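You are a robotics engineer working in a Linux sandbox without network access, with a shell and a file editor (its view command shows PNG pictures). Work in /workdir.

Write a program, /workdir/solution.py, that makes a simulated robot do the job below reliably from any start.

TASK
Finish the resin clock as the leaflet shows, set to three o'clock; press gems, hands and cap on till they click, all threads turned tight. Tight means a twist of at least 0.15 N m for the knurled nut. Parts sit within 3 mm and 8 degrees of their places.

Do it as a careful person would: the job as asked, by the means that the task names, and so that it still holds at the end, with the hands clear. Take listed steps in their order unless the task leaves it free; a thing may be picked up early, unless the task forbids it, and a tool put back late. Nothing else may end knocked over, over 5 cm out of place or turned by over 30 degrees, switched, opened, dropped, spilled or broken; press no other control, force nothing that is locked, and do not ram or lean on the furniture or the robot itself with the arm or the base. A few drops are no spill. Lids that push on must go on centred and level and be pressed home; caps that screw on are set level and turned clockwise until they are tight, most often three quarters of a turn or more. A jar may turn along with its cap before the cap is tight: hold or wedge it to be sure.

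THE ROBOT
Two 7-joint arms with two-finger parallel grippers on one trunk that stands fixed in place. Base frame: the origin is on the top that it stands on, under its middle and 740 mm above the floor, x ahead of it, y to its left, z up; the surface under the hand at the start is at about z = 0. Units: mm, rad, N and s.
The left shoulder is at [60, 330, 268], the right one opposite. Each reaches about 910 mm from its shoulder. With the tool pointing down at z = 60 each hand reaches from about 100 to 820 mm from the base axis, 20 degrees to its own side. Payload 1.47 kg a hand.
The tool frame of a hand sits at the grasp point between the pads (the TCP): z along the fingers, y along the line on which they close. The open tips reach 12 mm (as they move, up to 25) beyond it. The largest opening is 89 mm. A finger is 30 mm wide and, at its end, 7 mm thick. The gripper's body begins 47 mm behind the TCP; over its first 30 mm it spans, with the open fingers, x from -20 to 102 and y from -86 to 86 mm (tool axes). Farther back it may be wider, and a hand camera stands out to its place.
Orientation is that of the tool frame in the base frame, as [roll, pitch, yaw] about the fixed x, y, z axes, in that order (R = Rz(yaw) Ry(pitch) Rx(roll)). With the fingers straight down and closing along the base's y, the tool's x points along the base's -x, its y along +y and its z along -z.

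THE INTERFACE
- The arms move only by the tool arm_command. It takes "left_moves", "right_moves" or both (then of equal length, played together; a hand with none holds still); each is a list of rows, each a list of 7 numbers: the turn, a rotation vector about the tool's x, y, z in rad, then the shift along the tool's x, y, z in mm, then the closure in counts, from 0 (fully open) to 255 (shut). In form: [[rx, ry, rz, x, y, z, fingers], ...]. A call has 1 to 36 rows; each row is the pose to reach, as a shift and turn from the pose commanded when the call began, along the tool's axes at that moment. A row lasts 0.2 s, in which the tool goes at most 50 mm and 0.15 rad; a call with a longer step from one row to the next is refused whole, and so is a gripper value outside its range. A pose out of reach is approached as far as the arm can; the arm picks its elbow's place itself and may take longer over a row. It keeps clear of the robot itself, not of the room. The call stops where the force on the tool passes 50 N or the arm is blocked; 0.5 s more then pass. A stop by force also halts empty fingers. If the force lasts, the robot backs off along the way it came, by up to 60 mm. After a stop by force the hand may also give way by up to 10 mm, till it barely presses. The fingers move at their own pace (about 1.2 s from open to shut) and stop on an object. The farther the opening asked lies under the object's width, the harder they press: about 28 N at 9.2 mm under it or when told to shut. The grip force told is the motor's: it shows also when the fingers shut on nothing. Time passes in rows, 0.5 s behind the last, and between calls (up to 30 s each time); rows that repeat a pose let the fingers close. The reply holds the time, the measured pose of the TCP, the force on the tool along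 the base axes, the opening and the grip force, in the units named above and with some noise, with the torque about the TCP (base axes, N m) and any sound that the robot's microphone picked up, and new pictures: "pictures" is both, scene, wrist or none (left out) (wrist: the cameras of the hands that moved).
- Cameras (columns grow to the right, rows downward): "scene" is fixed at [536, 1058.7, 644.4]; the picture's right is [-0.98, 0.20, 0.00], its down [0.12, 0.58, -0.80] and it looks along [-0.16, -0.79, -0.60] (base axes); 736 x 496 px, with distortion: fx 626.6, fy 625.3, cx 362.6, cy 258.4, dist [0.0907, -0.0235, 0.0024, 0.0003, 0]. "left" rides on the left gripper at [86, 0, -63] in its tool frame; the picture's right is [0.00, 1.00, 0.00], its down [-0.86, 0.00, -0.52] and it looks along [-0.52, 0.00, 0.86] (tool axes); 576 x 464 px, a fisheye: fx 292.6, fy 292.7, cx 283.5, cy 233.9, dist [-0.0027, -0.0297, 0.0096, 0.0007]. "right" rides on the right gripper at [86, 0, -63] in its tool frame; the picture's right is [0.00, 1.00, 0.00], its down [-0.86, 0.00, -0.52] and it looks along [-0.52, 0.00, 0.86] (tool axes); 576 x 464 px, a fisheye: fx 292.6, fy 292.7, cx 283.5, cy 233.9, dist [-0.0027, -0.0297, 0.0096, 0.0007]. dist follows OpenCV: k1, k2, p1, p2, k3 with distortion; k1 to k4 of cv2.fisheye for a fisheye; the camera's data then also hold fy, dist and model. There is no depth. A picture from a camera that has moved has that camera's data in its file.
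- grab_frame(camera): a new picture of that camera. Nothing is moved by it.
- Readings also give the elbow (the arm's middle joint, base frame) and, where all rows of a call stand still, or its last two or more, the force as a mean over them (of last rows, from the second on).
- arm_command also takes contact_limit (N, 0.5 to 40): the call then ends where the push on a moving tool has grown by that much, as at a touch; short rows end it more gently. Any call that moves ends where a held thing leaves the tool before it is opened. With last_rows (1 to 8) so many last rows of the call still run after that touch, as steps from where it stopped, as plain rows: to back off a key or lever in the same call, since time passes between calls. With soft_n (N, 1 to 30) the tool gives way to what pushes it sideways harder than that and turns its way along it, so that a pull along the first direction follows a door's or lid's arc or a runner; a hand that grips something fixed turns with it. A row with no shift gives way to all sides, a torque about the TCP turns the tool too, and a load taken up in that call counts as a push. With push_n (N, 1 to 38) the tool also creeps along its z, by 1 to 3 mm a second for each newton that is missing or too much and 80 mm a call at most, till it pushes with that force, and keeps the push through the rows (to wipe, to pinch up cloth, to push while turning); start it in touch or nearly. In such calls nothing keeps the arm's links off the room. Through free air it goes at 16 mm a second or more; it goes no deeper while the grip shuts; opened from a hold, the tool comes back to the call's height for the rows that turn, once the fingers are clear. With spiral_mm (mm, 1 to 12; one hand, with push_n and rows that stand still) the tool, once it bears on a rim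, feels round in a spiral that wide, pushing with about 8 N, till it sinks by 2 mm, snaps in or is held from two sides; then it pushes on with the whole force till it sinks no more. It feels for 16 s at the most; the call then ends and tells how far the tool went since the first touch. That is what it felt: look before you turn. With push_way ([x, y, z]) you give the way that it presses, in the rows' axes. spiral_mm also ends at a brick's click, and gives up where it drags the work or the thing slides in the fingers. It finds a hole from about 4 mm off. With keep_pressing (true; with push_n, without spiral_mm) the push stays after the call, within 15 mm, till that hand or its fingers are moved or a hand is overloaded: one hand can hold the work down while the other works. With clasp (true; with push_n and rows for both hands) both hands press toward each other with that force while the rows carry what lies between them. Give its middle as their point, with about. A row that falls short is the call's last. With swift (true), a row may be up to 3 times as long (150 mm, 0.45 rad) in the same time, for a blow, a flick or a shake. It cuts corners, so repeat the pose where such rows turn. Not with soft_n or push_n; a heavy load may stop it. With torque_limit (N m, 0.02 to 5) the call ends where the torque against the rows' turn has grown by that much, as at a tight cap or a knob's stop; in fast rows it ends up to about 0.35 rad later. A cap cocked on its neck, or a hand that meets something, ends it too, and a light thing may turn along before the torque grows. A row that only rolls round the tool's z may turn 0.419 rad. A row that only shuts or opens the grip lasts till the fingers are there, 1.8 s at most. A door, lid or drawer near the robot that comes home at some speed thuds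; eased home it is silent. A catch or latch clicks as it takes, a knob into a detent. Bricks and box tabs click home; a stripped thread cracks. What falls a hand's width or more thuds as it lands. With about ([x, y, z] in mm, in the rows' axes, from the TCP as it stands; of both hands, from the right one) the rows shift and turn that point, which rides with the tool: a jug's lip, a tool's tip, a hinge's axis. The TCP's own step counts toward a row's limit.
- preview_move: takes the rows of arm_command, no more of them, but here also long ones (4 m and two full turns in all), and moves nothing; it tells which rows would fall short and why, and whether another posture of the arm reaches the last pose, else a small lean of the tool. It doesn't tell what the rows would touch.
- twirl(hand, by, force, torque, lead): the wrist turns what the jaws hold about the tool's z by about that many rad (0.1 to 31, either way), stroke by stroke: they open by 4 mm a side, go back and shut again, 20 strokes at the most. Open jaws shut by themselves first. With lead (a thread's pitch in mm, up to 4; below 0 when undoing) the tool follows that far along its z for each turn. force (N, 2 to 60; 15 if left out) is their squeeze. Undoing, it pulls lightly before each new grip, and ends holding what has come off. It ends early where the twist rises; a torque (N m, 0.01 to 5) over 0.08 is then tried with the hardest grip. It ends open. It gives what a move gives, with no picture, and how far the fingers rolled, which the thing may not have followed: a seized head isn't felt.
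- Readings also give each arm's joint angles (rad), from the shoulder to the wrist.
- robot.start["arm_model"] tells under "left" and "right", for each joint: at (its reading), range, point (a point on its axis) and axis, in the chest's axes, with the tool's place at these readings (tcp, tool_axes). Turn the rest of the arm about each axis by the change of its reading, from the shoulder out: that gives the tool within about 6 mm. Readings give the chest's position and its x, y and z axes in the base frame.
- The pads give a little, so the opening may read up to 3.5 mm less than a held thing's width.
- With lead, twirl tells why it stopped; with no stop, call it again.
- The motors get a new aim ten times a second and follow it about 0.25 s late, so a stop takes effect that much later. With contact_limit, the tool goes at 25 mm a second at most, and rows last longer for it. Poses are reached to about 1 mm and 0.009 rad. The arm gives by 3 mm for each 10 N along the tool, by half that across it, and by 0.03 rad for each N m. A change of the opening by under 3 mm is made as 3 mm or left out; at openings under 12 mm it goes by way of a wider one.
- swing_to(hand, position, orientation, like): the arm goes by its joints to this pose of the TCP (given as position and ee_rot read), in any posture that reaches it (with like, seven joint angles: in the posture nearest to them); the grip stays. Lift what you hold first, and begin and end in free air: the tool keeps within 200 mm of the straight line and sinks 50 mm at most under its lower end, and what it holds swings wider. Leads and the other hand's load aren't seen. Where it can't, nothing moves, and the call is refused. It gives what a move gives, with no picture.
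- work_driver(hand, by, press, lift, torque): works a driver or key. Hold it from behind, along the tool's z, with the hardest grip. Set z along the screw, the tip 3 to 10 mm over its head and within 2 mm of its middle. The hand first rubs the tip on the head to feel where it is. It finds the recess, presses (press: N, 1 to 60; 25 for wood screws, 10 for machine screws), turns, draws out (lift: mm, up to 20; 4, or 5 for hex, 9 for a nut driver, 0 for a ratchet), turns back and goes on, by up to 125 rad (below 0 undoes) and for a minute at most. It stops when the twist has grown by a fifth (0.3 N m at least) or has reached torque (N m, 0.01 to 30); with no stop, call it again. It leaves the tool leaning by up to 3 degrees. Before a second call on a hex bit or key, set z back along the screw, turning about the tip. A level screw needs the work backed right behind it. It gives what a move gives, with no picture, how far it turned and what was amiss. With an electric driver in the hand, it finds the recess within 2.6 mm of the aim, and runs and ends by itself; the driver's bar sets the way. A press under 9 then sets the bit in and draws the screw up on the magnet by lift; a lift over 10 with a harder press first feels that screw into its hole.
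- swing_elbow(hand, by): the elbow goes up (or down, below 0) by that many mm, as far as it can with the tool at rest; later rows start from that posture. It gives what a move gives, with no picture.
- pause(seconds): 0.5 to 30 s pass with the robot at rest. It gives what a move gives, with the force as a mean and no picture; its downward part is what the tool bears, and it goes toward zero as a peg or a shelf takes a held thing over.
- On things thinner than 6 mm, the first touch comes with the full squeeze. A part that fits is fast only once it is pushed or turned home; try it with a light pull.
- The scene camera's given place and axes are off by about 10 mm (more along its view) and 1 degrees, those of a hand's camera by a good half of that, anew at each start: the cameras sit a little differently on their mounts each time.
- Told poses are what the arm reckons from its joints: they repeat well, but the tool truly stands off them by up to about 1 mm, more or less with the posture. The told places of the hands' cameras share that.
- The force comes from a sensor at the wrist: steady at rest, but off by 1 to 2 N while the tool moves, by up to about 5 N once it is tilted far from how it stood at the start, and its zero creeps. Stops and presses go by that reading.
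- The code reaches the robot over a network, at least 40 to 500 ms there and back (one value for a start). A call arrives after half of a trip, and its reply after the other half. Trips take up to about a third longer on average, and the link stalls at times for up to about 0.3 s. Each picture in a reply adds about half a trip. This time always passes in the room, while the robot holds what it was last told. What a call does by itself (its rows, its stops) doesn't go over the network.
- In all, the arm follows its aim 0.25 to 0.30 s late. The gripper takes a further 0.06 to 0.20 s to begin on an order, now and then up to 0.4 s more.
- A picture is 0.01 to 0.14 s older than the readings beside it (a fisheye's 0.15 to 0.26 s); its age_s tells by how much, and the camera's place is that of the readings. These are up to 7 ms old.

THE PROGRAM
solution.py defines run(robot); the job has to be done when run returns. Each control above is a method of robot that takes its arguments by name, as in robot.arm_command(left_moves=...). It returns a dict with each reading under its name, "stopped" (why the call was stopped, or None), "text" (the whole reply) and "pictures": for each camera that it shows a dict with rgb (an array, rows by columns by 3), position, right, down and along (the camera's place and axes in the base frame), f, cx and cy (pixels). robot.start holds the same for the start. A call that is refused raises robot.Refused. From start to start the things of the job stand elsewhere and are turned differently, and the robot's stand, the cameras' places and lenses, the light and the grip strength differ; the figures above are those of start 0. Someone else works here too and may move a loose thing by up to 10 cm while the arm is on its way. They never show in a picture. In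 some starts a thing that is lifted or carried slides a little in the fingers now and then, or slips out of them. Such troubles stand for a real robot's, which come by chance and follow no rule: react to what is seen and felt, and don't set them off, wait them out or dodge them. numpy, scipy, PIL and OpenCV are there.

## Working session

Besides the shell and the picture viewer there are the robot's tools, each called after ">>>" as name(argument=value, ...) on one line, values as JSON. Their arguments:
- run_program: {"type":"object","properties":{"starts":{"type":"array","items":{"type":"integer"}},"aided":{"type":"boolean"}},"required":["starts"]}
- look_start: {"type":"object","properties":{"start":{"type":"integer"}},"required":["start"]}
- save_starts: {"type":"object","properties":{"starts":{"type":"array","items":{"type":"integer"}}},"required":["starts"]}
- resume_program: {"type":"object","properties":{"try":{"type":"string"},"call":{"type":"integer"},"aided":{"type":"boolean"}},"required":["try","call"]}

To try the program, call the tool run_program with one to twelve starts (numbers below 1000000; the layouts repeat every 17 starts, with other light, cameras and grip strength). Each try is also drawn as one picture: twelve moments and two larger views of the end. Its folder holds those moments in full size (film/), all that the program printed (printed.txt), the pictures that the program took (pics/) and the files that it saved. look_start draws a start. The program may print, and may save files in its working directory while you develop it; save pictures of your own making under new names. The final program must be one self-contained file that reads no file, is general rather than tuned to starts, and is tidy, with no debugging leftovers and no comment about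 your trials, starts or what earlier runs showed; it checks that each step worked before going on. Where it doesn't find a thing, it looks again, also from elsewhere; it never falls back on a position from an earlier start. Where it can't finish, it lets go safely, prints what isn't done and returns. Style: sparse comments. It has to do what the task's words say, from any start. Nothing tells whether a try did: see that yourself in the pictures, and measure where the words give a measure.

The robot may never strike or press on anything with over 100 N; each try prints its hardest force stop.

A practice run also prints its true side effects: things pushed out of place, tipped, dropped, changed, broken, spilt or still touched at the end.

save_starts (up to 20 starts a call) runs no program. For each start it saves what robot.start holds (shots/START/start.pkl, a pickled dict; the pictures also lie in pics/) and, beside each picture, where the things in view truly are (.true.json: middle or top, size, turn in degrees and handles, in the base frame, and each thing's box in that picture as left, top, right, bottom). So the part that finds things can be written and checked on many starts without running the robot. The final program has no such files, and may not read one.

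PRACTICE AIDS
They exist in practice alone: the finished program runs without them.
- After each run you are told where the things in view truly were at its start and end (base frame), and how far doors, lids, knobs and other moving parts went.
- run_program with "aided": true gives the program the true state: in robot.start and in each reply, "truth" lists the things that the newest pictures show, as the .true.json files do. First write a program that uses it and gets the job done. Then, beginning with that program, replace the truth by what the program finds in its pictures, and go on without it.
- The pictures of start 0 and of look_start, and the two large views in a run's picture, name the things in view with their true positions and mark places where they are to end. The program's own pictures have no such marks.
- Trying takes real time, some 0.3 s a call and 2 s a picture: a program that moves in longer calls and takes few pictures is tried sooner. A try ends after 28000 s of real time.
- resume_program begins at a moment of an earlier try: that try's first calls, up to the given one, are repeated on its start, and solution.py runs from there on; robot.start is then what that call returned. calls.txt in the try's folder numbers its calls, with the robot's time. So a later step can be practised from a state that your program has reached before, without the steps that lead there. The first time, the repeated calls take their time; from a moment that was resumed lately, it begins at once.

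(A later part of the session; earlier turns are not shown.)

>>> run_program(starts=[1103,1111,1112,1113,1114,1115,1116,1117,1118,1119,1120,1121], aided=true)

```text
start 1103: the program ran to its end; ended at 1593 s after 849 calls; force stops 1, the hardest at 80 N; side effects: none; picture: runs/063_start1103/film.png
truly, at the start (base frame, mm): pink rosette middle [140.0, -152.0, 4.0], turned -44.0 degrees; red gem middle [516.0, 78.0, 11.0], turned 143.0 degrees; red gem middle [676.0, 274.0, 11.0], turned 92.0 degrees; black gem middle [360.0, 335.0, 11.0], turned 16.0 degrees; orange gem middle [542.0, 187.0, 11.0], turned -165.0 degrees; orange gem middle [196.0, 250.0, 11.0], turned 54.0 degrees; black gem middle [595.0, 195.0, 11.0], turned -51.0 degrees; green gem middle [292.0, 361.0, 11.0], turned -42.0 degrees; green gem middle [758.0, 330.0, 11.0], turned 175.0 degrees; black gem middle [720.0, 223.0, 11.0], turned 1.0 degrees; purple gem middle [613.0, 428.0, 11.0], turned -1.0 degrees; purple gem middle [643.0, 318.0, 11.0], turned 6.0 degrees; black gem middle [242.0, 403.0, 11.0], turned 136.0 degrees; knurled nut middle [239.0, -89.0, 5.0], turned 97.0 degrees; hour hand middle [173.0, -69.0, 5.0], turned -101.0 degrees; minute hand middle [92.0, 100.0, 5.0], turned 5.0 degrees
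truly, at the end (base frame, mm): pink rosette middle [347.0, 120.0, 36.0], turned 0.0 degrees; red gem middle [322.0, 29.0, 35.0], turned -22.0 degrees; red gem middle [371.0, 29.0, 35.0], turned -163.0 degrees; black gem middle [414.0, 53.0, 35.0], turned 107.0 degrees; orange gem middle [255.0, 145.0, 35.0], turned -75.0 degrees; orange gem middle [255.0, 96.0, 35.0], turned 36.0 degrees; black gem middle [280.0, 188.0, 35.0], turned 79.0 degrees; green gem middle [371.0, 212.0, 35.0], turned 79.0 degrees; green gem middle [322.0, 212.0, 35.0], turned 160.0 degrees; black gem middle [280.0, 53.0, 35.0], turned 106.0 degrees; purple gem middle [439.0, 96.0, 35.0], turned 60.0 degrees; purple gem middle [439.0, 145.0, 35.0], turned 20.0 degrees; black gem middle [414.0, 188.0, 35.0], turned 106.0 degrees; knurled nut middle [347.0, 120.0, 44.0], turned -118.0 degrees; hour hand middle [331.0, 102.0, 56.0], turned -130.0 degrees; minute hand middle [373.0, 95.0, 65.0], turned -134.0 degrees
events search recover mount calls 714 1592s

start 1111: the program ran to its end; ended at 2149 s after 960 calls; force stops 0; side effects: none; picture: runs/063_start1111/film.png
truly, at the start (base frame, mm): pink rosette middle [454.0, -386.0, 4.0], turned -63.0 degrees; red gem middle [165.0, 38.0, 11.0], turned 106.0 degrees; red gem middle [461.0, 154.0, 11.0], turned 39.0 degrees; black gem middle [204.0, 1.0, 11.0], turned 100.0 degrees; orange gem middle [204.0, 134.0, 11.0], turned -24.0 degrees; orange gem middle [199.0, -64.0, 11.0], turned -126.0 degrees; black gem middle [391.0, 254.0, 11.0], turned -78.0 degrees; green gem middle [162.0, -128.0, 11.0], turned -64.0 degrees; green gem middle [506.0, 102.0, 11.0], turned 122.0 degrees; black gem middle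 [442.0, 15.0, 11.0], turned 168.0 degrees; purple gem middle [458.0, 81.0, 9.0], turned -86.0 degrees; purple gem middle [574.0, 184.0, 11.0], turned -75.0 degrees; black gem middle [155.0, -19.0, 11.0], turned -166.0 degrees; knurled nut middle [163.0, -230.0, 5.0], turned -78.0 degrees; hour hand middle [348.0, -434.0, 5.0], turned 166.0 degrees; minute hand middle [260.0, -393.0, 5.0], turned 134.0 degrees
truly, at the end (base frame, mm): pink rosette middle [361.0, -171.0, 36.0], turned 90.0 degrees; red gem middle [442.0, -218.0, 35.0], turned -178.0 degrees; red gem middle [407.0, -253.0, 35.0], turned -126.0 degrees; black gem middle [266.0, -169.0, 35.0], turned -51.0 degrees; orange gem middle [312.0, -252.0, 35.0], turned 168.0 degrees; orange gem middle [278.0, -217.0, 35.0], turned 97.0 degrees; black gem middle [361.0, -75.0, 35.0], turned 146.0 degrees; green gem middle [279.0, -122.0, 35.0], turned 161.0 degrees; green gem middle [314.0, -87.0, 35.0], turned -54.0 degrees; black gem middle [456.0, -171.0, 35.0], turned 2.0 degrees; purple gem middle [443.0, -123.0, 35.0], turned 89.0 degrees; purple gem middle [409.0, -88.0, 35.0], turned -120.0 degrees; black gem middle [360.0, -265.0, 35.0], turned -92.0 degrees; knurled nut middle [361.0, -170.0, 44.0], turned 85.0 degrees; hour hand middle [361.0, -194.0, 56.0], turned -88.0 degrees; minute hand middle [397.0, -170.0, 65.0], turned -91.0 degrees
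events swing+ swing+ set_down swing+ HIGH swing- swing+ set_down set_down set_down insert- search recover mount align calls 809 1983s

start 1112: the program ran to its end; ended at 1696 s after 934 calls; force stops 0; side effects: none; picture: runs/063_start1112/film.png
truly, at the start (base frame, mm): pink rosette middle [318.0, 366.0, 4.0], turned -157.0 degrees; red gem middle [360.0, 343.0, 11.0], turned -5.0 degrees; red gem middle [681.0, 268.0, 11.0], turned 131.0 degrees; black gem middle [388.0, 393.0, 11.0], turned 69.0 degrees; orange gem middle [603.0, 471.0, 17.0], turned 87.0 degrees; orange gem middle [731.0, 282.0, 11.0], turned 127.0 degrees; black gem middle [629.0, 262.0, 11.0], turned 64.0 degrees; green gem middle [331.0, 461.0, 11.0], turned 110.0 degrees; green gem middle [574.0, 244.0, 11.0], turned -80.0 degrees; black gem middle [763.0, 401.0, 11.0], turned 134.0 degrees; purple gem middle [693.0, 347.0, 11.0], turned -16.0 degrees; purple gem middle [591.0, 149.0, 11.0], turned -161.0 degrees; black gem middle [773.0, 343.0, 11.0], turned -90.0 degrees; knurled nut middle [192.0, -61.0, 5.0], turned 129.0 degrees; hour hand middle [291.0, 57.0, 5.0], turned -71.0 degrees; minute hand middle [112.0, 166.0, 5.0], turned 163.0 degrees
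truly, at the end (base frame, mm): pink rosette middle [418.0, 190.0, 36.0], turned -45.0 degrees; red gem middle [393.0, 99.0, 35.0], turned 9.0 degrees; red gem middle [442.0, 99.0, 35.0], turned -124.0 degrees; black gem middle [351.0, 258.0, 35.0], turned 114.0 degrees; orange gem middle [326.0, 215.0, 35.0], turned 147.0 degrees; orange gem middle [326.0, 166.0, 35.0], turned -129.0 degrees; black gem middle [485.0, 257.0, 35.0], turned -163.0 degrees; green gem middle [442.0, 282.0, 35.0], turned -145.0 degrees; green gem middle [393.0, 282.0, 35.0], turned 55.0 degrees; black gem middle [485.0, 123.0, 35.0], turned 104.0 degrees; purple gem middle [509.0, 215.0, 35.0], turned 104.0 degrees; purple gem middle [509.0, 166.0, 35.0], turned 64.0 degrees; black gem middle [350.0, 123.0, 35.0], turned 0.0 degrees; knurled nut middle [418.0, 190.0, 44.0], turned -87.0 degrees; hour hand middle [401.0, 173.0, 56.0], turned -134.0 degrees; minute hand middle [444.0, 166.0, 65.0], turned -133.0 degrees
events search recover mount set_down set_down swing+ search recover set_down swing+ calls 788 1761s

start 1113: the program ran to its end; ended at 1621 s after 877 calls; force stops 0; side effects: none; picture: runs/063_start1113/film.png
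truly, at the start (base frame, mm): pink rosette middle [428.0, -443.0, 4.0], turned -27.0 degrees; red gem middle [124.0, 120.0, 11.0], turned -12.0 degrees; red gem middle [224.0, -280.0, 11.0], turned -160.0 degrees; black gem middle [315.0, 52.0, 11.0], turned -173.0 degrees; orange gem middle [361.0, 13.0, 11.0], turned -20.0 degrees; orange gem middle [334.0, -17.0, 11.0], turned 96.0 degrees; black gem middle [142.0, -193.0, 11.0], turned 135.0 degrees; green gem middle [319.0, -334.0, 11.0], turned -111.0 degrees; green gem middle [245.0, -147.0, 11.0], turned -131.0 degrees; black gem middle [173.0, -224.0, 11.0], turned -167.0 degrees; purple gem middle [137.0, -86.0, 11.0], turned 33.0 degrees; purple gem middle [186.0, -168.0, 11.0], turned -39.0 degrees; black gem middle [263.0, 113.0, 11.0], turned -108.0 degrees; knurled nut middle [569.0, -270.0, 5.0], turned 41.0 degrees; hour hand middle [587.0, -532.0, 5.0], turned -143.0 degrees; minute hand middle [625.0, -350.0, 5.0], turned 161.0 degrees
truly, at the end (base frame, mm): pink rosette middle [411.0, -184.0, 36.0], turned 136.0 degrees; red gem middle [503.0, -206.0, 35.0], turned -160.0 degrees; red gem middle [502.0, -157.0, 35.0], turned 6.0 degrees; black gem middle [476.0, -115.0, 35.0], turned 37.0 degrees; orange gem middle [388.0, -276.0, 35.0], turned 176.0 degrees; orange gem middle [437.0, -275.0, 35.0], turned 64.0 degrees; black gem middle [345.0, -252.0, 35.0], turned 106.0 degrees; green gem middle [318.0, -161.0, 35.0], turned 161.0 degrees; green gem middle [319.0, -210.0, 35.0], turned -85.0 degrees; black gem middle [479.0, -250.0, 35.0], turned 166.0 degrees; purple gem middle [433.0, -91.0, 35.0], turned -116.0 degrees; purple gem middle [384.0, -92.0, 35.0], turned -53.0 degrees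; black gem middle [342.0, -118.0, 35.0], turned 103.0 degrees; knurled nut middle [411.0, -184.0, 44.0], turned -160.0 degrees; hour hand middle [428.0, -200.0, 56.0], turned -44.0 degrees; minute hand middle [436.0, -158.0, 65.0], turned -44.0 degrees
events search recover mount search recover set_down set_down set_down align calls 732 1601s

start 1114: the program ran to its end; ended at 1692 s after 928 calls; force stops 0; side effects: none; picture: runs/063_start1114/film.png
truly, at the start (base frame, mm): pink rosette middle [541.0, -586.0, 4.0], turned -74.0 degrees; red gem middle [67.0, 76.0, 11.0], turned 45.0 degrees; red gem middle [297.0, 28.0, 11.0], turned 40.0 degrees; black gem middle [351.0, 5.0, 11.0], turned -42.0 degrees; orange gem middle [189.0, -271.0, 11.0], turned 35.0 degrees; orange gem middle [203.0, 101.0, 11.0], turned -45.0 degrees; black gem middle [168.0, -194.0, 11.0], turned 121.0 degrees; green gem middle [405.0, -43.0, 11.0], turned 170.0 degrees; green gem middle [264.0, 133.0, 11.0], turned -64.0 degrees; black gem middle [112.0, -135.0, 11.0], turned -139.0 degrees; purple gem middle [164.0, -301.0, 11.0], turned -179.0 degrees; purple gem middle [269.0, -121.0, 11.0], turned -79.0 degrees; black gem middle [335.0, -37.0, 11.0], turned 145.0 degrees; knurled nut middle [577.0, -443.0, 5.0], turned 134.0 degrees; hour hand middle [302.0, -539.0, 5.0], turned 76.0 degrees; minute hand middle [566.0, -317.0, 5.0], turned 109.0 degrees
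truly, at the end (base frame, mm): pink rosette middle [375.0, -220.0, 36.0], turned 89.0 degrees; red gem middle [466.0, -245.0, 35.0], turned 13.0 degrees; red gem middle [467.0, -196.0, 35.0], turned -140.0 degrees; black gem middle [443.0, -153.0, 35.0], turned 167.0 degrees; orange gem middle [398.0, -312.0, 35.0], turned -12.0 degrees; orange gem middle [349.0, -311.0, 35.0], turned 132.0 degrees; black gem middle [307.0, -286.0, 35.0], turned 164.0 degrees; green gem middle [283.0, -243.0, 35.0], turned -70.0 degrees; green gem middle [284.0, -194.0, 35.0], turned 146.0 degrees; black gem middle [309.0, -151.0, 35.0], turned -176.0 degrees; purple gem middle [401.0, -128.0, 35.0], turned 16.0 degrees; purple gem middle [352.0, -127.0, 35.0], turned 5.0 degrees; black gem middle [441.0, -288.0, 35.0], turned -141.0 degrees; knurled nut middle [375.0, -219.0, 44.0], turned -58.0 degrees; hour hand middle [392.0, -237.0, 56.0], turned -45.0 degrees; minute hand middle [400.0, -193.0, 65.0], turned -43.0 degrees
events swing+ HIGH swing+ insert- search recover mount set_down set_down swing+ calls 781 1752s

start 1115: the program ran to its end; ended at 1469 s after 811 calls; force stops 0; side effects: none; picture: runs/063_start1115/film.png
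truly, at the start (base frame, mm): pink rosette middle [504.0, -558.0, 4.0], turned -90.0 degrees; red gem middle [315.0, 84.0, 11.0], turned 81.0 degrees; red gem middle [396.0, 62.0, 11.0], turned -19.0 degrees; black gem middle [234.0, 109.0, 11.0], turned -172.0 degrees; orange gem middle [70.0, 106.0, 11.0], turned 92.0 degrees; orange gem middle [354.0, -22.0, 11.0], turned 122.0 degrees; black gem middle [194.0, -66.0, 17.0], turned -29.0 degrees; green gem middle [184.0, -250.0, 11.0], turned 88.0 degrees; green gem middle [262.0, -129.0, 11.0], turned 34.0 degrees; black gem middle [94.0, -170.0, 11.0], turned 134.0 degrees; purple gem middle [310.0, -35.0, 11.0], turned -4.0 degrees; purple gem middle [281.0, 22.0, 11.0], turned -150.0 degrees; black gem middle [267.0, -365.0, 11.0], turned 25.0 degrees; knurled nut middle [608.0, -470.0, 5.0], turned 145.0 degrees; hour hand middle [720.0, -484.0, 5.0], turned 65.0 degrees; minute hand middle [611.0, -313.0, 5.0], turned 74.0 degrees
truly, at the end (base frame, mm): pink rosette middle [375.0, -218.0, 36.0], turned 45.0 degrees; red gem middle [467.0, -194.0, 35.0], turned -99.0 degrees; red gem middle [467.0, -243.0, 35.0], turned 56.0 degrees; black gem middle [309.0, -287.0, 35.0], turned 24.0 degrees; orange gem middle [352.0, -311.0, 35.0], turned -103.0 degrees; orange gem middle [401.0, -311.0, 35.0], turned 137.0 degrees; black gem middle [308.0, -152.0, 35.0], turned -178.0 degrees; green gem middle [283.0, -195.0, 35.0], turned 44.0 degrees; green gem middle [284.0, -244.0, 35.0], turned 79.0 degrees; black gem middle [443.0, -286.0, 35.0], turned 75.0 degrees; purple gem middle [399.0, -127.0, 35.0], turned -154.0 degrees; purple gem middle [350.0, -127.0, 35.0], turned 61.0 degrees; black gem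 middle [442.0, -151.0, 35.0], turned 70.0 degrees; knurled nut middle [375.0, -219.0, 44.0], turned -58.0 degrees; hour hand middle [393.0, -236.0, 56.0], turned -44.0 degrees; minute hand middle [401.0, -194.0, 65.0], turned -45.0 degrees
events HIGH HIGH swing- swing+ align calls 686 1503s

start 1116: the program ran to its end; ended at 1948 s after 1012 calls; force stops 0; side effects: none; picture: runs/063_start1116/film.png
truly, at the start (base frame, mm): pink rosette middle [547.0, -402.0, 4.0], turned -93.0 degrees; red gem middle [481.0, 9.0, 11.0], turned -79.0 degrees; red gem middle [338.0, -66.0, 11.0], turned 31.0 degrees; black gem middle [462.0, 134.0, 11.0], turned -33.0 degrees; orange gem middle [85.0, -93.0, 11.0], turned -160.0 degrees; orange gem middle [189.0, 133.0, 11.0], turned -13.0 degrees; black gem middle [181.0, 78.0, 11.0], turned 68.0 degrees; green gem middle [352.0, 194.0, 11.0], turned -174.0 degrees; green gem middle [69.0, -46.0, 11.0], turned -179.0 degrees; black gem middle [443.0, -35.0, 11.0], turned -4.0 degrees; purple gem middle [69.0, -139.0, 11.0], turned 126.0 degrees; purple gem middle [405.0, 112.0, 11.0], turned 44.0 degrees; black gem middle [470.0, 207.0, 11.0], turned 95.0 degrees; knurled nut middle [361.0, -549.0, 5.0], turned -69.0 degrees; hour hand middle [300.0, -564.0, 5.0], turned -38.0 degrees; minute hand middle [142.0, -164.0, 5.0], turned 42.0 degrees
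truly, at the end (base frame, mm): pink rosette middle [310.0, -220.0, 36.0], turned 90.0 degrees; red gem middle [393.0, -267.0, 35.0], turned 116.0 degrees; red gem middle [359.0, -302.0, 35.0], turned 122.0 degrees; black gem middle [405.0, -219.0, 35.0], turned 43.0 degrees; orange gem middle [264.0, -303.0, 35.0], turned -116.0 degrees; orange gem middle [229.0, -269.0, 35.0], turned 92.0 degrees; black gem middle [311.0, -315.0, 35.0], turned -111.0 degrees; green gem middle [262.0, -139.0, 35.0], turned 51.0 degrees; green gem middle [228.0, -174.0, 35.0], turned -80.0 degrees; black gem middle [309.0, -125.0, 35.0], turned -69.0 degrees; purple gem middle [357.0, -138.0, 35.0], turned -53.0 degrees; purple gem middle [392.0, -172.0, 35.0], turned -105.0 degrees; black gem middle [215.0, -221.0, 35.0], turned 170.0 degrees; knurled nut middle [310.0, -220.0, 44.0], turned 103.0 degrees; hour hand middle [311.0, -244.0, 56.0], turned -89.0 degrees; minute hand middle [346.0, -222.0, 65.0], turned -92.0 degrees
events search take- set_down swing+ set_down set_down set_down calls 852 1904s

start 1117: the program ran to its end; ended at 1754 s after 814 calls; force stops 0; side effects: none; picture: runs/063_start1117/film.png
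truly, at the start (base frame, mm): pink rosette middle [477.0, -366.0, 4.0], turned 74.0 degrees; red gem middle [136.0, -163.0, 11.0], turned -23.0 degrees; red gem middle [284.0, 53.0, 11.0], turned -152.0 degrees; black gem middle [234.0, -403.0, 11.0], turned 77.0 degrees; orange gem middle [186.0, 80.0, 11.0], turned -149.0 degrees; orange gem middle [27.0, -90.0, 11.0], turned 42.0 degrees; black gem middle [268.0, 156.0, 11.0], turned 146.0 degrees; green gem middle [373.0, -458.0, 11.0], turned 15.0 degrees; green gem middle [366.0, 3.0, 11.0], turned 134.0 degrees; black gem middle [177.0, -320.0, 11.0], turned 7.0 degrees; purple gem middle [243.0, 83.0, 11.0], turned 133.0 degrees; purple gem middle [251.0, 15.0, 11.0], turned -2.0 degrees; black gem middle [315.0, -18.0, 11.0], turned -26.0 degrees; knurled nut middle [530.0, -298.0, 5.0], turned 158.0 degrees; hour hand middle [651.0, -342.0, 5.0], turned -19.0 degrees; minute hand middle [324.0, -553.0, 5.0], turned -121.0 degrees
truly, at the end (base frame, mm): pink rosette middle [375.0, -219.0, 36.0], turned -180.0 degrees; red gem middle [468.0, -243.0, 35.0], turned 172.0 degrees; red gem middle [467.0, -194.0, 35.0], turned 28.0 degrees; black gem middle [309.0, -287.0, 35.0], turned -163.0 degrees; orange gem middle [401.0, -311.0, 35.0], turned -104.0 degrees; orange gem middle [352.0, -311.0, 35.0], turned 86.0 degrees; black gem middle [308.0, -152.0, 35.0], turned -93.0 degrees; green gem middle [284.0, -244.0, 35.0], turned -180.0 degrees; green gem middle [284.0, -195.0, 35.0], turned -15.0 degrees; black gem middle [442.0, -151.0, 35.0], turned 38.0 degrees; purple gem middle [400.0, -127.0, 35.0], turned -17.0 degrees; purple gem middle [351.0, -127.0, 35.0], turned 74.0 degrees; black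 gem middle [443.0, -286.0, 35.0], turned 155.0 degrees; knurled nut middle [376.0, -219.0, 44.0], turned -112.0 degrees; hour hand middle [393.0, -236.0, 56.0], turned -45.0 degrees; minute hand middle [401.0, -194.0, 65.0], turned -45.0 degrees
events elbow25 swing+ swing+ swing+ calls 689 1703s

start 1118: the program ran to its end; ended at 2058 s after 1127 calls; force stops 0; side effects: none; picture: runs/063_start1118/film.png
truly, at the start (base frame, mm): pink rosette middle [165.0, 12.0, 4.0], turned -163.0 degrees; red gem middle [703.0, 314.0, 11.0], turned -98.0 degrees; red gem middle [366.0, 368.0, 11.0], turned 60.0 degrees; black gem middle [253.0, 391.0, 11.0], turned 102.0 degrees; orange gem middle [473.0, 421.0, 11.0], turned -4.0 degrees; orange gem middle [620.0, 277.0, 8.0], turned 115.0 degrees; black gem middle [605.0, 228.0, 11.0], turned -154.0 degrees; green gem middle [653.0, 303.0, 11.0], turned -4.0 degrees; green gem middle [791.0, 398.0, 11.0], turned -17.0 degrees; black gem middle [602.0, 549.0, 11.0], turned 56.0 degrees; purple gem middle [401.0, 409.0, 11.0], turned 66.0 degrees; purple gem middle [368.0, 497.0, 11.0], turned 45.0 degrees; black gem middle [337.0, 400.0, 11.0], turned 179.0 degrees; knurled nut middle [265.0, 99.0, 5.0], turned -116.0 degrees; hour hand middle [37.0, 170.0, 5.0], turned -92.0 degrees; minute hand middle [283.0, 5.0, 5.0], turned 21.0 degrees
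truly, at the end (base frame, mm): pink rosette middle [417.0, 191.0, 36.0], turned -135.0 degrees; red gem middle [439.0, 99.0, 35.0], turned 7.0 degrees; red gem middle [390.0, 100.0, 35.0], turned 163.0 degrees; black gem middle [483.0, 122.0, 35.0], turned 55.0 degrees; orange gem middle [325.0, 169.0, 35.0], turned -38.0 degrees; orange gem middle [326.0, 218.0, 35.0], turned 141.0 degrees; black gem middle [351.0, 260.0, 35.0], turned -20.0 degrees; green gem middle [395.0, 283.0, 35.0], turned 115.0 degrees; green gem middle [444.0, 282.0, 35.0], turned -18.0 degrees; black gem middle [348.0, 125.0, 35.0], turned 144.0 degrees; purple gem middle [508.0, 164.0, 35.0], turned 125.0 degrees; purple gem middle [509.0, 213.0, 35.0], turned 133.0 degrees; black gem middle [486.0, 257.0, 35.0], turned -66.0 degrees; knurled nut middle [417.0, 191.0, 44.0], turned 48.0 degrees; hour hand middle [400.0, 174.0, 56.0], turned -135.0 degrees; minute hand middle [442.0, 165.0, 65.0], turned -136.0 degrees
events HIGH swing+ search recover mount set_down set_down survey set_down swing+ set_down set_down swing+ set_down set_down swing+ set_down set_down calls 940 2097s

start 1119: the program ran to its end; ended at 1657 s after 857 calls; force stops 0; side effects: none; picture: runs/063_start1119/film.png
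truly, at the start (base frame, mm): pink rosette middle [447.0, -459.0, 4.0], turned -25.0 degrees; red gem middle [231.0, -111.0, 11.0], turned -16.0 degrees; red gem middle [102.0, -106.0, 11.0], turned 53.0 degrees; black gem middle [489.0, -59.0, 11.0], turned -179.0 degrees; orange gem middle [147.0, -19.0, 11.0], turned -131.0 degrees; orange gem middle [159.0, -135.0, 11.0], turned 107.0 degrees; black gem middle [507.0, 46.0, 11.0], turned -33.0 degrees; green gem middle [270.0, 141.0, 11.0], turned -44.0 degrees; green gem middle [476.0, -103.0, 11.0], turned 18.0 degrees; black gem middle [529.0, 124.0, 11.0], turned -128.0 degrees; purple gem middle [446.0, -16.0, 11.0], turned 11.0 degrees; purple gem middle [436.0, -82.0, 11.0], turned -121.0 degrees; black gem middle [160.0, -231.0, 11.0], turned -120.0 degrees; knurled nut middle [261.0, -478.0, 5.0], turned -56.0 degrees; hour hand middle [178.0, -553.0, 5.0], turned 97.0 degrees; minute hand middle [399.0, -634.0, 5.0], turned -20.0 degrees
truly, at the end (base frame, mm): pink rosette middle [360.0, -270.0, 36.0], turned 136.0 degrees; red gem middle [443.0, -317.0, 35.0], turned 180.0 degrees; red gem middle [408.0, -352.0, 35.0], turned 168.0 degrees; black gem middle [361.0, -365.0, 35.0], turned -74.0 degrees; orange gem middle [278.0, -318.0, 35.0], turned -71.0 degrees; orange gem middle [313.0, -353.0, 35.0], turned -73.0 degrees; black gem middle [265.0, -271.0, 35.0], turned 163.0 degrees; green gem middle [312.0, -188.0, 35.0], turned 166.0 degrees; green gem middle [278.0, -223.0, 35.0], turned 153.0 degrees; black gem middle [360.0, -175.0, 35.0], turned 82.0 degrees; purple gem middle [407.0, -188.0, 35.0], turned -154.0 degrees; purple gem middle [442.0, -222.0, 35.0], turned -46.0 degrees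; black gem middle [455.0, -270.0, 35.0], turned 77.0 degrees; knurled nut middle [360.0, -270.0, 44.0], turned 130.0 degrees; hour hand middle [361.0, -294.0, 56.0], turned -88.0 degrees; minute hand middle [396.0, -270.0, 65.0], turned -89.0 degrees
events swing+ insert- search recover mount set_down set_down swing+ align calls 723 1682s

start 1120: the program ran to its end; ended at 1682 s after 896 calls; force stops 0; side effects: none; picture: runs/063_start1120/film.png
truly, at the start (base frame, mm): pink rosette middle [140.0, -152.0, 4.0], turned -44.0 degrees; red gem middle [516.0, 78.0, 11.0], turned 143.0 degrees; red gem middle [676.0, 274.0, 11.0], turned 92.0 degrees; black gem middle [360.0, 335.0, 11.0], turned 16.0 degrees; orange gem middle [542.0, 187.0, 11.0], turned -165.0 degrees; orange gem middle [196.0, 250.0, 11.0], turned 54.0 degrees; black gem middle [595.0, 195.0, 11.0], turned -51.0 degrees; green gem middle [292.0, 361.0, 11.0], turned -42.0 degrees; green gem middle [758.0, 330.0, 11.0], turned 175.0 degrees; black gem middle [720.0, 223.0, 11.0], turned 1.0 degrees; purple gem middle [613.0, 428.0, 11.0], turned -1.0 degrees; purple gem middle [643.0, 318.0, 11.0], turned 6.0 degrees; black gem middle [242.0, 403.0, 11.0], turned 136.0 degrees; knurled nut middle [239.0, -89.0, 5.0], turned 97.0 degrees; hour hand middle [173.0, -69.0, 5.0], turned -101.0 degrees; minute hand middle [92.0, 100.0, 5.0], turned 5.0 degrees
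truly, at the end (base frame, mm): pink rosette middle [346.0, 120.0, 36.0], turned 1.0 degrees; red gem middle [373.0, 29.0, 35.0], turned -5.0 degrees; red gem middle [324.0, 28.0, 35.0], turned -177.0 degrees; black gem middle [415.0, 55.0, 35.0], turned 108.0 degrees; orange gem middle [254.0, 142.0, 35.0], turned -74.0 degrees; orange gem middle [255.0, 93.0, 35.0], turned 39.0 degrees; black gem middle [281.0, 51.0, 35.0], turned 55.0 degrees; green gem middle [320.0, 211.0, 35.0], turned 65.0 degrees; green gem middle [369.0, 212.0, 35.0], turned 162.0 degrees; black gem middle [278.0, 186.0, 35.0], turned -73.0 degrees; purple gem middle [439.0, 98.0, 35.0], turned 60.0 degrees; purple gem middle [438.0, 147.0, 35.0], turned 22.0 degrees; black gem middle [412.0, 189.0, 35.0], turned 138.0 degrees; knurled nut middle [347.0, 120.0, 44.0], turned -113.0 degrees; hour hand middle [330.0, 103.0, 56.0], turned -135.0 degrees; minute hand middle [371.0, 94.0, 65.0], turned -137.0 degrees
events search take- search take- HIGH swing+ press- calls 755 1644s

start 1121: the program ran to its end; ended at 1598 s after 917 calls; force stops 0; side effects: none; picture: runs/063_start1121/film.png
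truly, at the start (base frame, mm): pink rosette middle [394.0, -488.0, 4.0], turned -123.0 degrees; red gem middle [256.0, 158.0, 11.0], turned 72.0 degrees; red gem middle [265.0, -115.0, 11.0], turned 176.0 degrees; black gem middle [155.0, -248.0, 11.0], turned -100.0 degrees; orange gem middle [472.0, 67.0, 11.0], turned 110.0 degrees; orange gem middle [509.0, -18.0, 11.0], turned 93.0 degrees; black gem middle [219.0, 54.0, 11.0], turned -111.0 degrees; green gem middle [113.0, -252.0, 11.0], turned -69.0 degrees; green gem middle [447.0, -47.0, 11.0], turned 62.0 degrees; black gem middle [466.0, -92.0, 11.0], turned -47.0 degrees; purple gem middle [173.0, -22.0, 11.0], turned 24.0 degrees; purple gem middle [219.0, -91.0, 11.0], turned 57.0 degrees; black gem middle [131.0, -67.0, 11.0], turned -164.0 degrees; knurled nut middle [328.0, -519.0, 5.0], turned -10.0 degrees; hour hand middle [281.0, -684.0, 5.0], turned -145.0 degrees; minute hand middle [332.0, -586.0, 5.0], turned -93.0 degrees
truly, at the end (base frame, mm): pink rosette middle [359.0, -270.0, 36.0], turned 44.0 degrees; red gem middle [405.0, -353.0, 35.0], turned -80.0 degrees; red gem middle [441.0, -320.0, 35.0], turned 130.0 degrees; black gem middle [455.0, -272.0, 35.0], turned 100.0 degrees; orange gem middle [310.0, -351.0, 35.0], turned -71.0 degrees; orange gem middle [277.0, -315.0, 35.0], turned -46.0 degrees; black gem middle [363.0, -175.0, 35.0], turned 97.0 degrees; green gem middle [315.0, -186.0, 35.0], turned -101.0 degrees; green gem middle [279.0, -220.0, 35.0], turned -165.0 degrees; black gem middle [358.0, -365.0, 35.0], turned 60.0 degrees; purple gem middle [444.0, -225.0, 35.0], turned 157.0 degrees; purple gem middle [410.0, -189.0, 35.0], turned -109.0 degrees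; black gem middle [265.0, -267.0, 35.0], turned 18.0 degrees; knurled nut middle [360.0, -270.0, 44.0], turned -178.0 degrees; hour hand middle [360.0, -294.0, 56.0], turned -90.0 degrees; minute hand middle [396.0, -269.0, 65.0], turned -88.0 degrees
events search recover mount search recover mount set_down swing+ swing+ align align calls 770 1558s
```

```bash
cd /workdir; grep -n -B22 -A10 "force on the tool passed" runs/063_start1103/log.txt | cut -c1-200; echo; grep -c "force on the tool passed" runs/0[56]*/log.txt | grep -v ":0"
```

```text
1020-> mount #619 l hour hand at 3
1021-  > insert #619 l hour hand at 3 [347.  120.3  53.9] 
1022-    . #620 1417 l   [347.8 120.6  91. ] F [ 0.1 -0.2  0.8] g 16.1
1023-    . #621 1418 l   [346.4 119.7  82.6] F [0. 0. 1.] g 16.1
1024-    . #622 1419 l   [346.5 119.8  82.4] F [-0.3 -0.2  1.1] g 16.1
1025-    . #623 1420 l   [347.1 120.8  83.6] F [ 0.2 -0.2  1.2] g 16.1
1026-    . #624 1420 l  {'pictures': 'wrist'} [347.1 120.7  83.6] F [-0.1 -0.3  1.1] g 16.1
1027-    ! held [('hour hand', array([24.7, -0.5,  0.2]), -135.0, 0)]
1028-    . #625 1426 l  {'contact_limit': 4.0} [347.2 120.2  55. ] F [-0.3 -0.3  1.6] g 16.1 TOUCH
1029-  < insert True [1428s]
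1030-  . #626 1427 l   [347.2 120.2  55. ] F [0.2 0.1 1.1] g 27.9
1031-  . #627 1428 l   [347.  120.5  85.2] F [-0.2 -0.2  0.7] g 27.9
1032-  > finish #627 l hour hand at 3 [347.2 120.3  56.6]
1033-    > inspect #627 l hour hand at 3
1034-      . #628 1430 l   [346.7 120.7 125.4] F [ 0.1 -0.4  0.8] g 27.9
1035-      . #629 1431 l  {'pictures': 'wrist'} [346.7 120.7 125.3] F [ 0.1 -0.1  0.7] g 27.9
1036-    < inspect <hour hand [347.6 121.   55.5] yaw 226 tilt 0 fl 51 m 0.00 s 0 mg 0> [1433s]
1037-       truth [('pink rosette', [346.0, 120.0, 36.0], 0.0, 0), ('knurled nut', [346.0, 120.0, 44.0], -119.0, 0), ('hour hand', [330.0, 103.0, 57.0], -135.0, 0)]
1038-    > press #629 l hour hand at 3 [347.4 120.6  56.1]
1039-      . #630 1433 l   [347.5 120.2  81.6] F [-0.1  0.4  0.5] g 9.9
1040-      . #631 1437 l  {'contact_limit': 4.0} [348.  120.1  61.5] F [ 0.  -0.4  1.5] g 9.9 TOUCH
1041-      . #632 1439 l  {'push_n': 14} [348.3 119.8  61.2] F [-3.9  2.5 14.1] g 10.5
1042:      . #633 1440 l  {'push_n': 22} [348.1 119.5  60.1] F [-0.5 -1.7  5. ] g 9.9 heard: snap stopped in row 5 (left hand): the force on the tool passed its limit at 80 N (the readings are from af
1043-      . #634 1442 l   [347.5 120.2  66.2] F [ 0.2 -0.2  0.5] g 9.9
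1044-      . #635 1443 l   [347.3 120.3  67.2] F [-0.1 -0.1  0.9] g 30.1
1045-      . #636 1444 l   [347.2 120.2  96.7] F [ 0.1 -0.4  0.7] g 30.1
1046-    < press True [1446s]
1047-    > inspect #636 l hour hand at 3
1048-      . #637 1446 l   [346.7 120.5 125.5] F [-0.4  0.   1. ] g 30.1
1049-      . #638 1447 l  {'pictures': 'wrist'} [346.9 120.4 126. ] F [ 0.5 -0.2  1.1] g 30.1
1050-    < inspect <hour hand [348.4 121.1  55.5] yaw 230 tilt 0 fl 51 m 0.00 s 0 mg 0> [1449s]
1051-       truth [('pink rosette', [346.0, 120.0, 36.0], 0.0, 0), ('knurled nut', [347.0, 120.0, 44.0], -119.0, 0), ('hour hand', [331.0, 102.0, 56.0], -131.0, 0)]
1052-  < finish True [1449s]

runs/058_start605/log.txt:1
runs/061_start1101/log.txt:1
runs/063_start1103/log.txt:1
```

```bash
cd /workdir; grep -n -B22 -A22 "< press False" runs/063_start1120/log.txt | cut -c1-190; grep -h "new place" runs/063_*/log.txt | wc -l; grep "new place" runs/063_*/log.txt | cut -c1-110 | head -60
```

```text
1177-    . #726 1633 l  {'push_n': 14} [347.5 119.5  73.1] F [-3.5  2.7 13.8] g 13.9
1178-  < insert True [1582s]
1179-  . #727 1634 l   [347.4 119.5  73.2] F [ 0.4 -0.1  0.4] g 25.5
1180-  . #728 1636 l   [346.8 119.8  96.4] F [0.4 0.  0.5] g 25.5
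1181-  > finish #728 l cap [347.2 119.7  77. ]
1182-    > inspect #728 l cap
1183-      . #729 1638 l   [346.8 119.9 146.3] F [0.3 0.  0.4] g 25.5
1184-      . #730 1639 l  {'pictures': 'wrist'} [346.8 119.9 146. ] F [ 0.3 -0.1  0.4] g 25.5
1185-    < inspect <cap [345.6 120.3  76. ] yaw 315 tilt 0 fl 70 m 0.00 s 0 mg 0> [1588s]
1186-       truth [('pink rosette', [346.0, 120.0, 36.0], 1.0, 0), ('knurled nut', [347.0, 120.0, 44.0], -113.0, 0)]
1187-    > press #730 l cap [346.4 120.   76.5]
1188-      . #731 1641 l   [346.6 120.3  94.9] F [ 0.4 -0.1  0.4] g 0.0
1189-      . #732 1644 l  {'contact_limit': 4.0} [345.3 119.7  83.7] F [0.3 0.1 0.9] g 0.0 TOUCH
1190-      . #733 1646 l  {'push_n': 14} [346.1 119.7  83.4] F [-5.1  3.8 13.3] g 0.0
1191-      . #734 1647 l  {'push_n': 22} [347.5 119.6  82.6] F [-7.8  6.  23.9] g 0.0
1192-      . #735 1649 l  {'push_n': 30} [347.4 119.6  82.6] F [-10.1   7.1  28.8] g 0.0
1193-      . #736 1651 l  {'push_n': 38} [347.6 119.5  82.5] F [-14.    9.9  38.2] g 0.0
1194-      . #737 1652 l   [347.6 119.5  82.5] F [-15.   10.7  40.8] g 0.0
1195-      . #738 1653 l   [347.6 119.5  82.4] F [-16.   11.3  43.2] g 0.0
1196-      . #739 1654 l   [347.5 119.5  82.6] F [-8.1  5.9 24.1] g 0.0
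1197-      . #740 1656 l   [347.9 119.2  83.5] F [0.4 0.  0.4] g 29.9
1198-      . #741 1658 l   [346.1 120.7 103. ] F [0.4 0.1 0.2] g 29.9
1199:    < press False [1615s]
1200-    > inspect #741 l cap
1201-      . #742 1660 l   [346.3 119.6 145.9] F [0.5 0.1 0.4] g 29.9
1202-      . #743 1660 l  {'pictures': 'wrist'} [346.3 119.5 145.7] F [0.5 0.  0.5] g 29.9
1203-    < inspect <cap [345.2 120.3  76. ] yaw 315 tilt 0 fl 70 m 0.00 s 0 mg 0> [1617s]
1204-       truth [('pink rosette', [346.0, 120.0, 36.0], 1.0, 0), ('knurled nut', [347.0, 120.0, 44.0], -113.0, 0)]
1205-    > press #743 l cap [345.2 120.3  76. ]
1206-      . #744 1663 l   [345.3 120.1  95.1] F [ 0.3 -0.1  0.7] g 0.0
1207-      . #745 1666 l  {'contact_limit': 4.0} [345.4 119.9  83.5] F [0.3 0.1 1.3] g 0.0 TOUCH
1208-      . #746 1667 l  {'push_n': 14} [346.  119.8  83.3] F [-3.6  3.1 14.3] g 0.0
1209-      . #747 1669 l  {'push_n': 22} [346.9 119.6  82.6] F [-5.5  5.1 21.8] g 0.0
1210-      . #748 1671 l  {'push_n': 30} [346.8 119.4  82.5] F [-7.9  8.2 29.8] g 0.0
1211-      . #749 1673 l  {'push_n': 38} [347.1 119.9  81.6] F [-12.    9.1  38. ] g 0.0 heard: snap
1212-      . #750 1674 l   [347.  119.9  81.7] F [-2.2  4.6 16.1] g 0.0
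1213-      . #751 1676 l   [346.8 119.6  82.2] F [0.5 0.  0.7] g 29.9
1214-      . #752 1678 l   [345.2 119.6 105.1] F [0.4 0.  0.4] g 29.9
1215-    < press True [1641s]
1216-    > inspect #752 l cap
1217-      . #753 1680 l   [346.8 120.5 145.9] F [ 0.3 -0.1  0.3] g 29.9
1218-      . #754 1680 l  {'pictures': 'wrist'} [346.8 120.3 145.7] F [ 0.4 -0.1  0.3] g 29.9
1219-    < inspect <cap [346.4 120.7  76. ] yaw 315 tilt 0 fl 70 m 0.00 s 0 mg 0> [1644s]
1220-       truth [('pink rosette', [346.0, 120.0, 36.0], 1.0, 0), ('knurled nut', [347.0, 120.0, 44.0], -113.0, 0)]
1221-  < finish True [1644s]
7
runs/063_start1112/log.txt:    ! new place minute hand [486. 667.   5.] 0
runs/063_start1113/log.txt:    ! new place green gem [ 331. -348.   13.] 172
runs/063_start1116/log.txt:    ! new place black gem [427.  40.  11.] 180
runs/063_start1118/log.txt:  ! new place black gem [293. 358.  17.] 85
runs/063_start1118/log.txt:    ! new place black gem [299. 337.  11.] 180
runs/063_start1119/log.txt:      ! new place red gem [ 478. -407.    9.] 90
runs/063_start1121/log.txt:    ! new place red gem [309.  16.  22.] 53
```

```bash
cd /workdir; ls; wc -l src/*; ls runs | tail -15
```

```text
__pycache__
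ba.py
blk.pkl
blk.py
blk2.py
build.py
cam.py
capv.py
capv2.py
capv3.py
capv4.py
capv5.py
collect.py
colours.pkl
data.py
debug_tail.py
dev.py
devrun.py
dials.pkl
drops.py
ed.py
exp.py
exp_align.py
exp_drop.py
exp_drop2.py
exp_edge.py
exp_flip.py
exp_hands.py
exp_sw.py
exp_tip.py
handcases.pkl
hands.py
high.py
high2.py
lg.py
mont.py
mp.py
near.py
off.py
old_base.py
pics
poseerr.py
replay.py
rounds.py
runs
sd.py
shots
slips.py
solution.py
solution_v6.py
src
src_v1
src_v2
src_v3
src_v4
src_v5
src_v6
src_v7
start0
t1.py
t10.py
t11.py
t12.py
t13.py
t14.py
t15.py
t16.py
t17.py
t18.py
t19.py
t2.py
t20.py
t21.py
t22.py
t23.py
t24.py
t25.py
t26.py
t27.py
t3.py
t4.py
t5.py
t6.py
t7.py
t8.py
t9.py
truth.pkl
v
x13.npy
  384 src/a_base.py
   96 src/b_dial.py
  236 src/c_parts.py
  259 src/d_room.py
  186 src/e_look.py
  228 src/f_hand.py
  297 src/g_job.py
 1686 total
062_start1107
062_start1109
062_start1111
063_start1103
063_start1111
063_start1112
063_start1113
063_start1114
063_start1115
063_start1116
063_start1117
063_start1118
063_start1119
063_start1120
063_start1121
```

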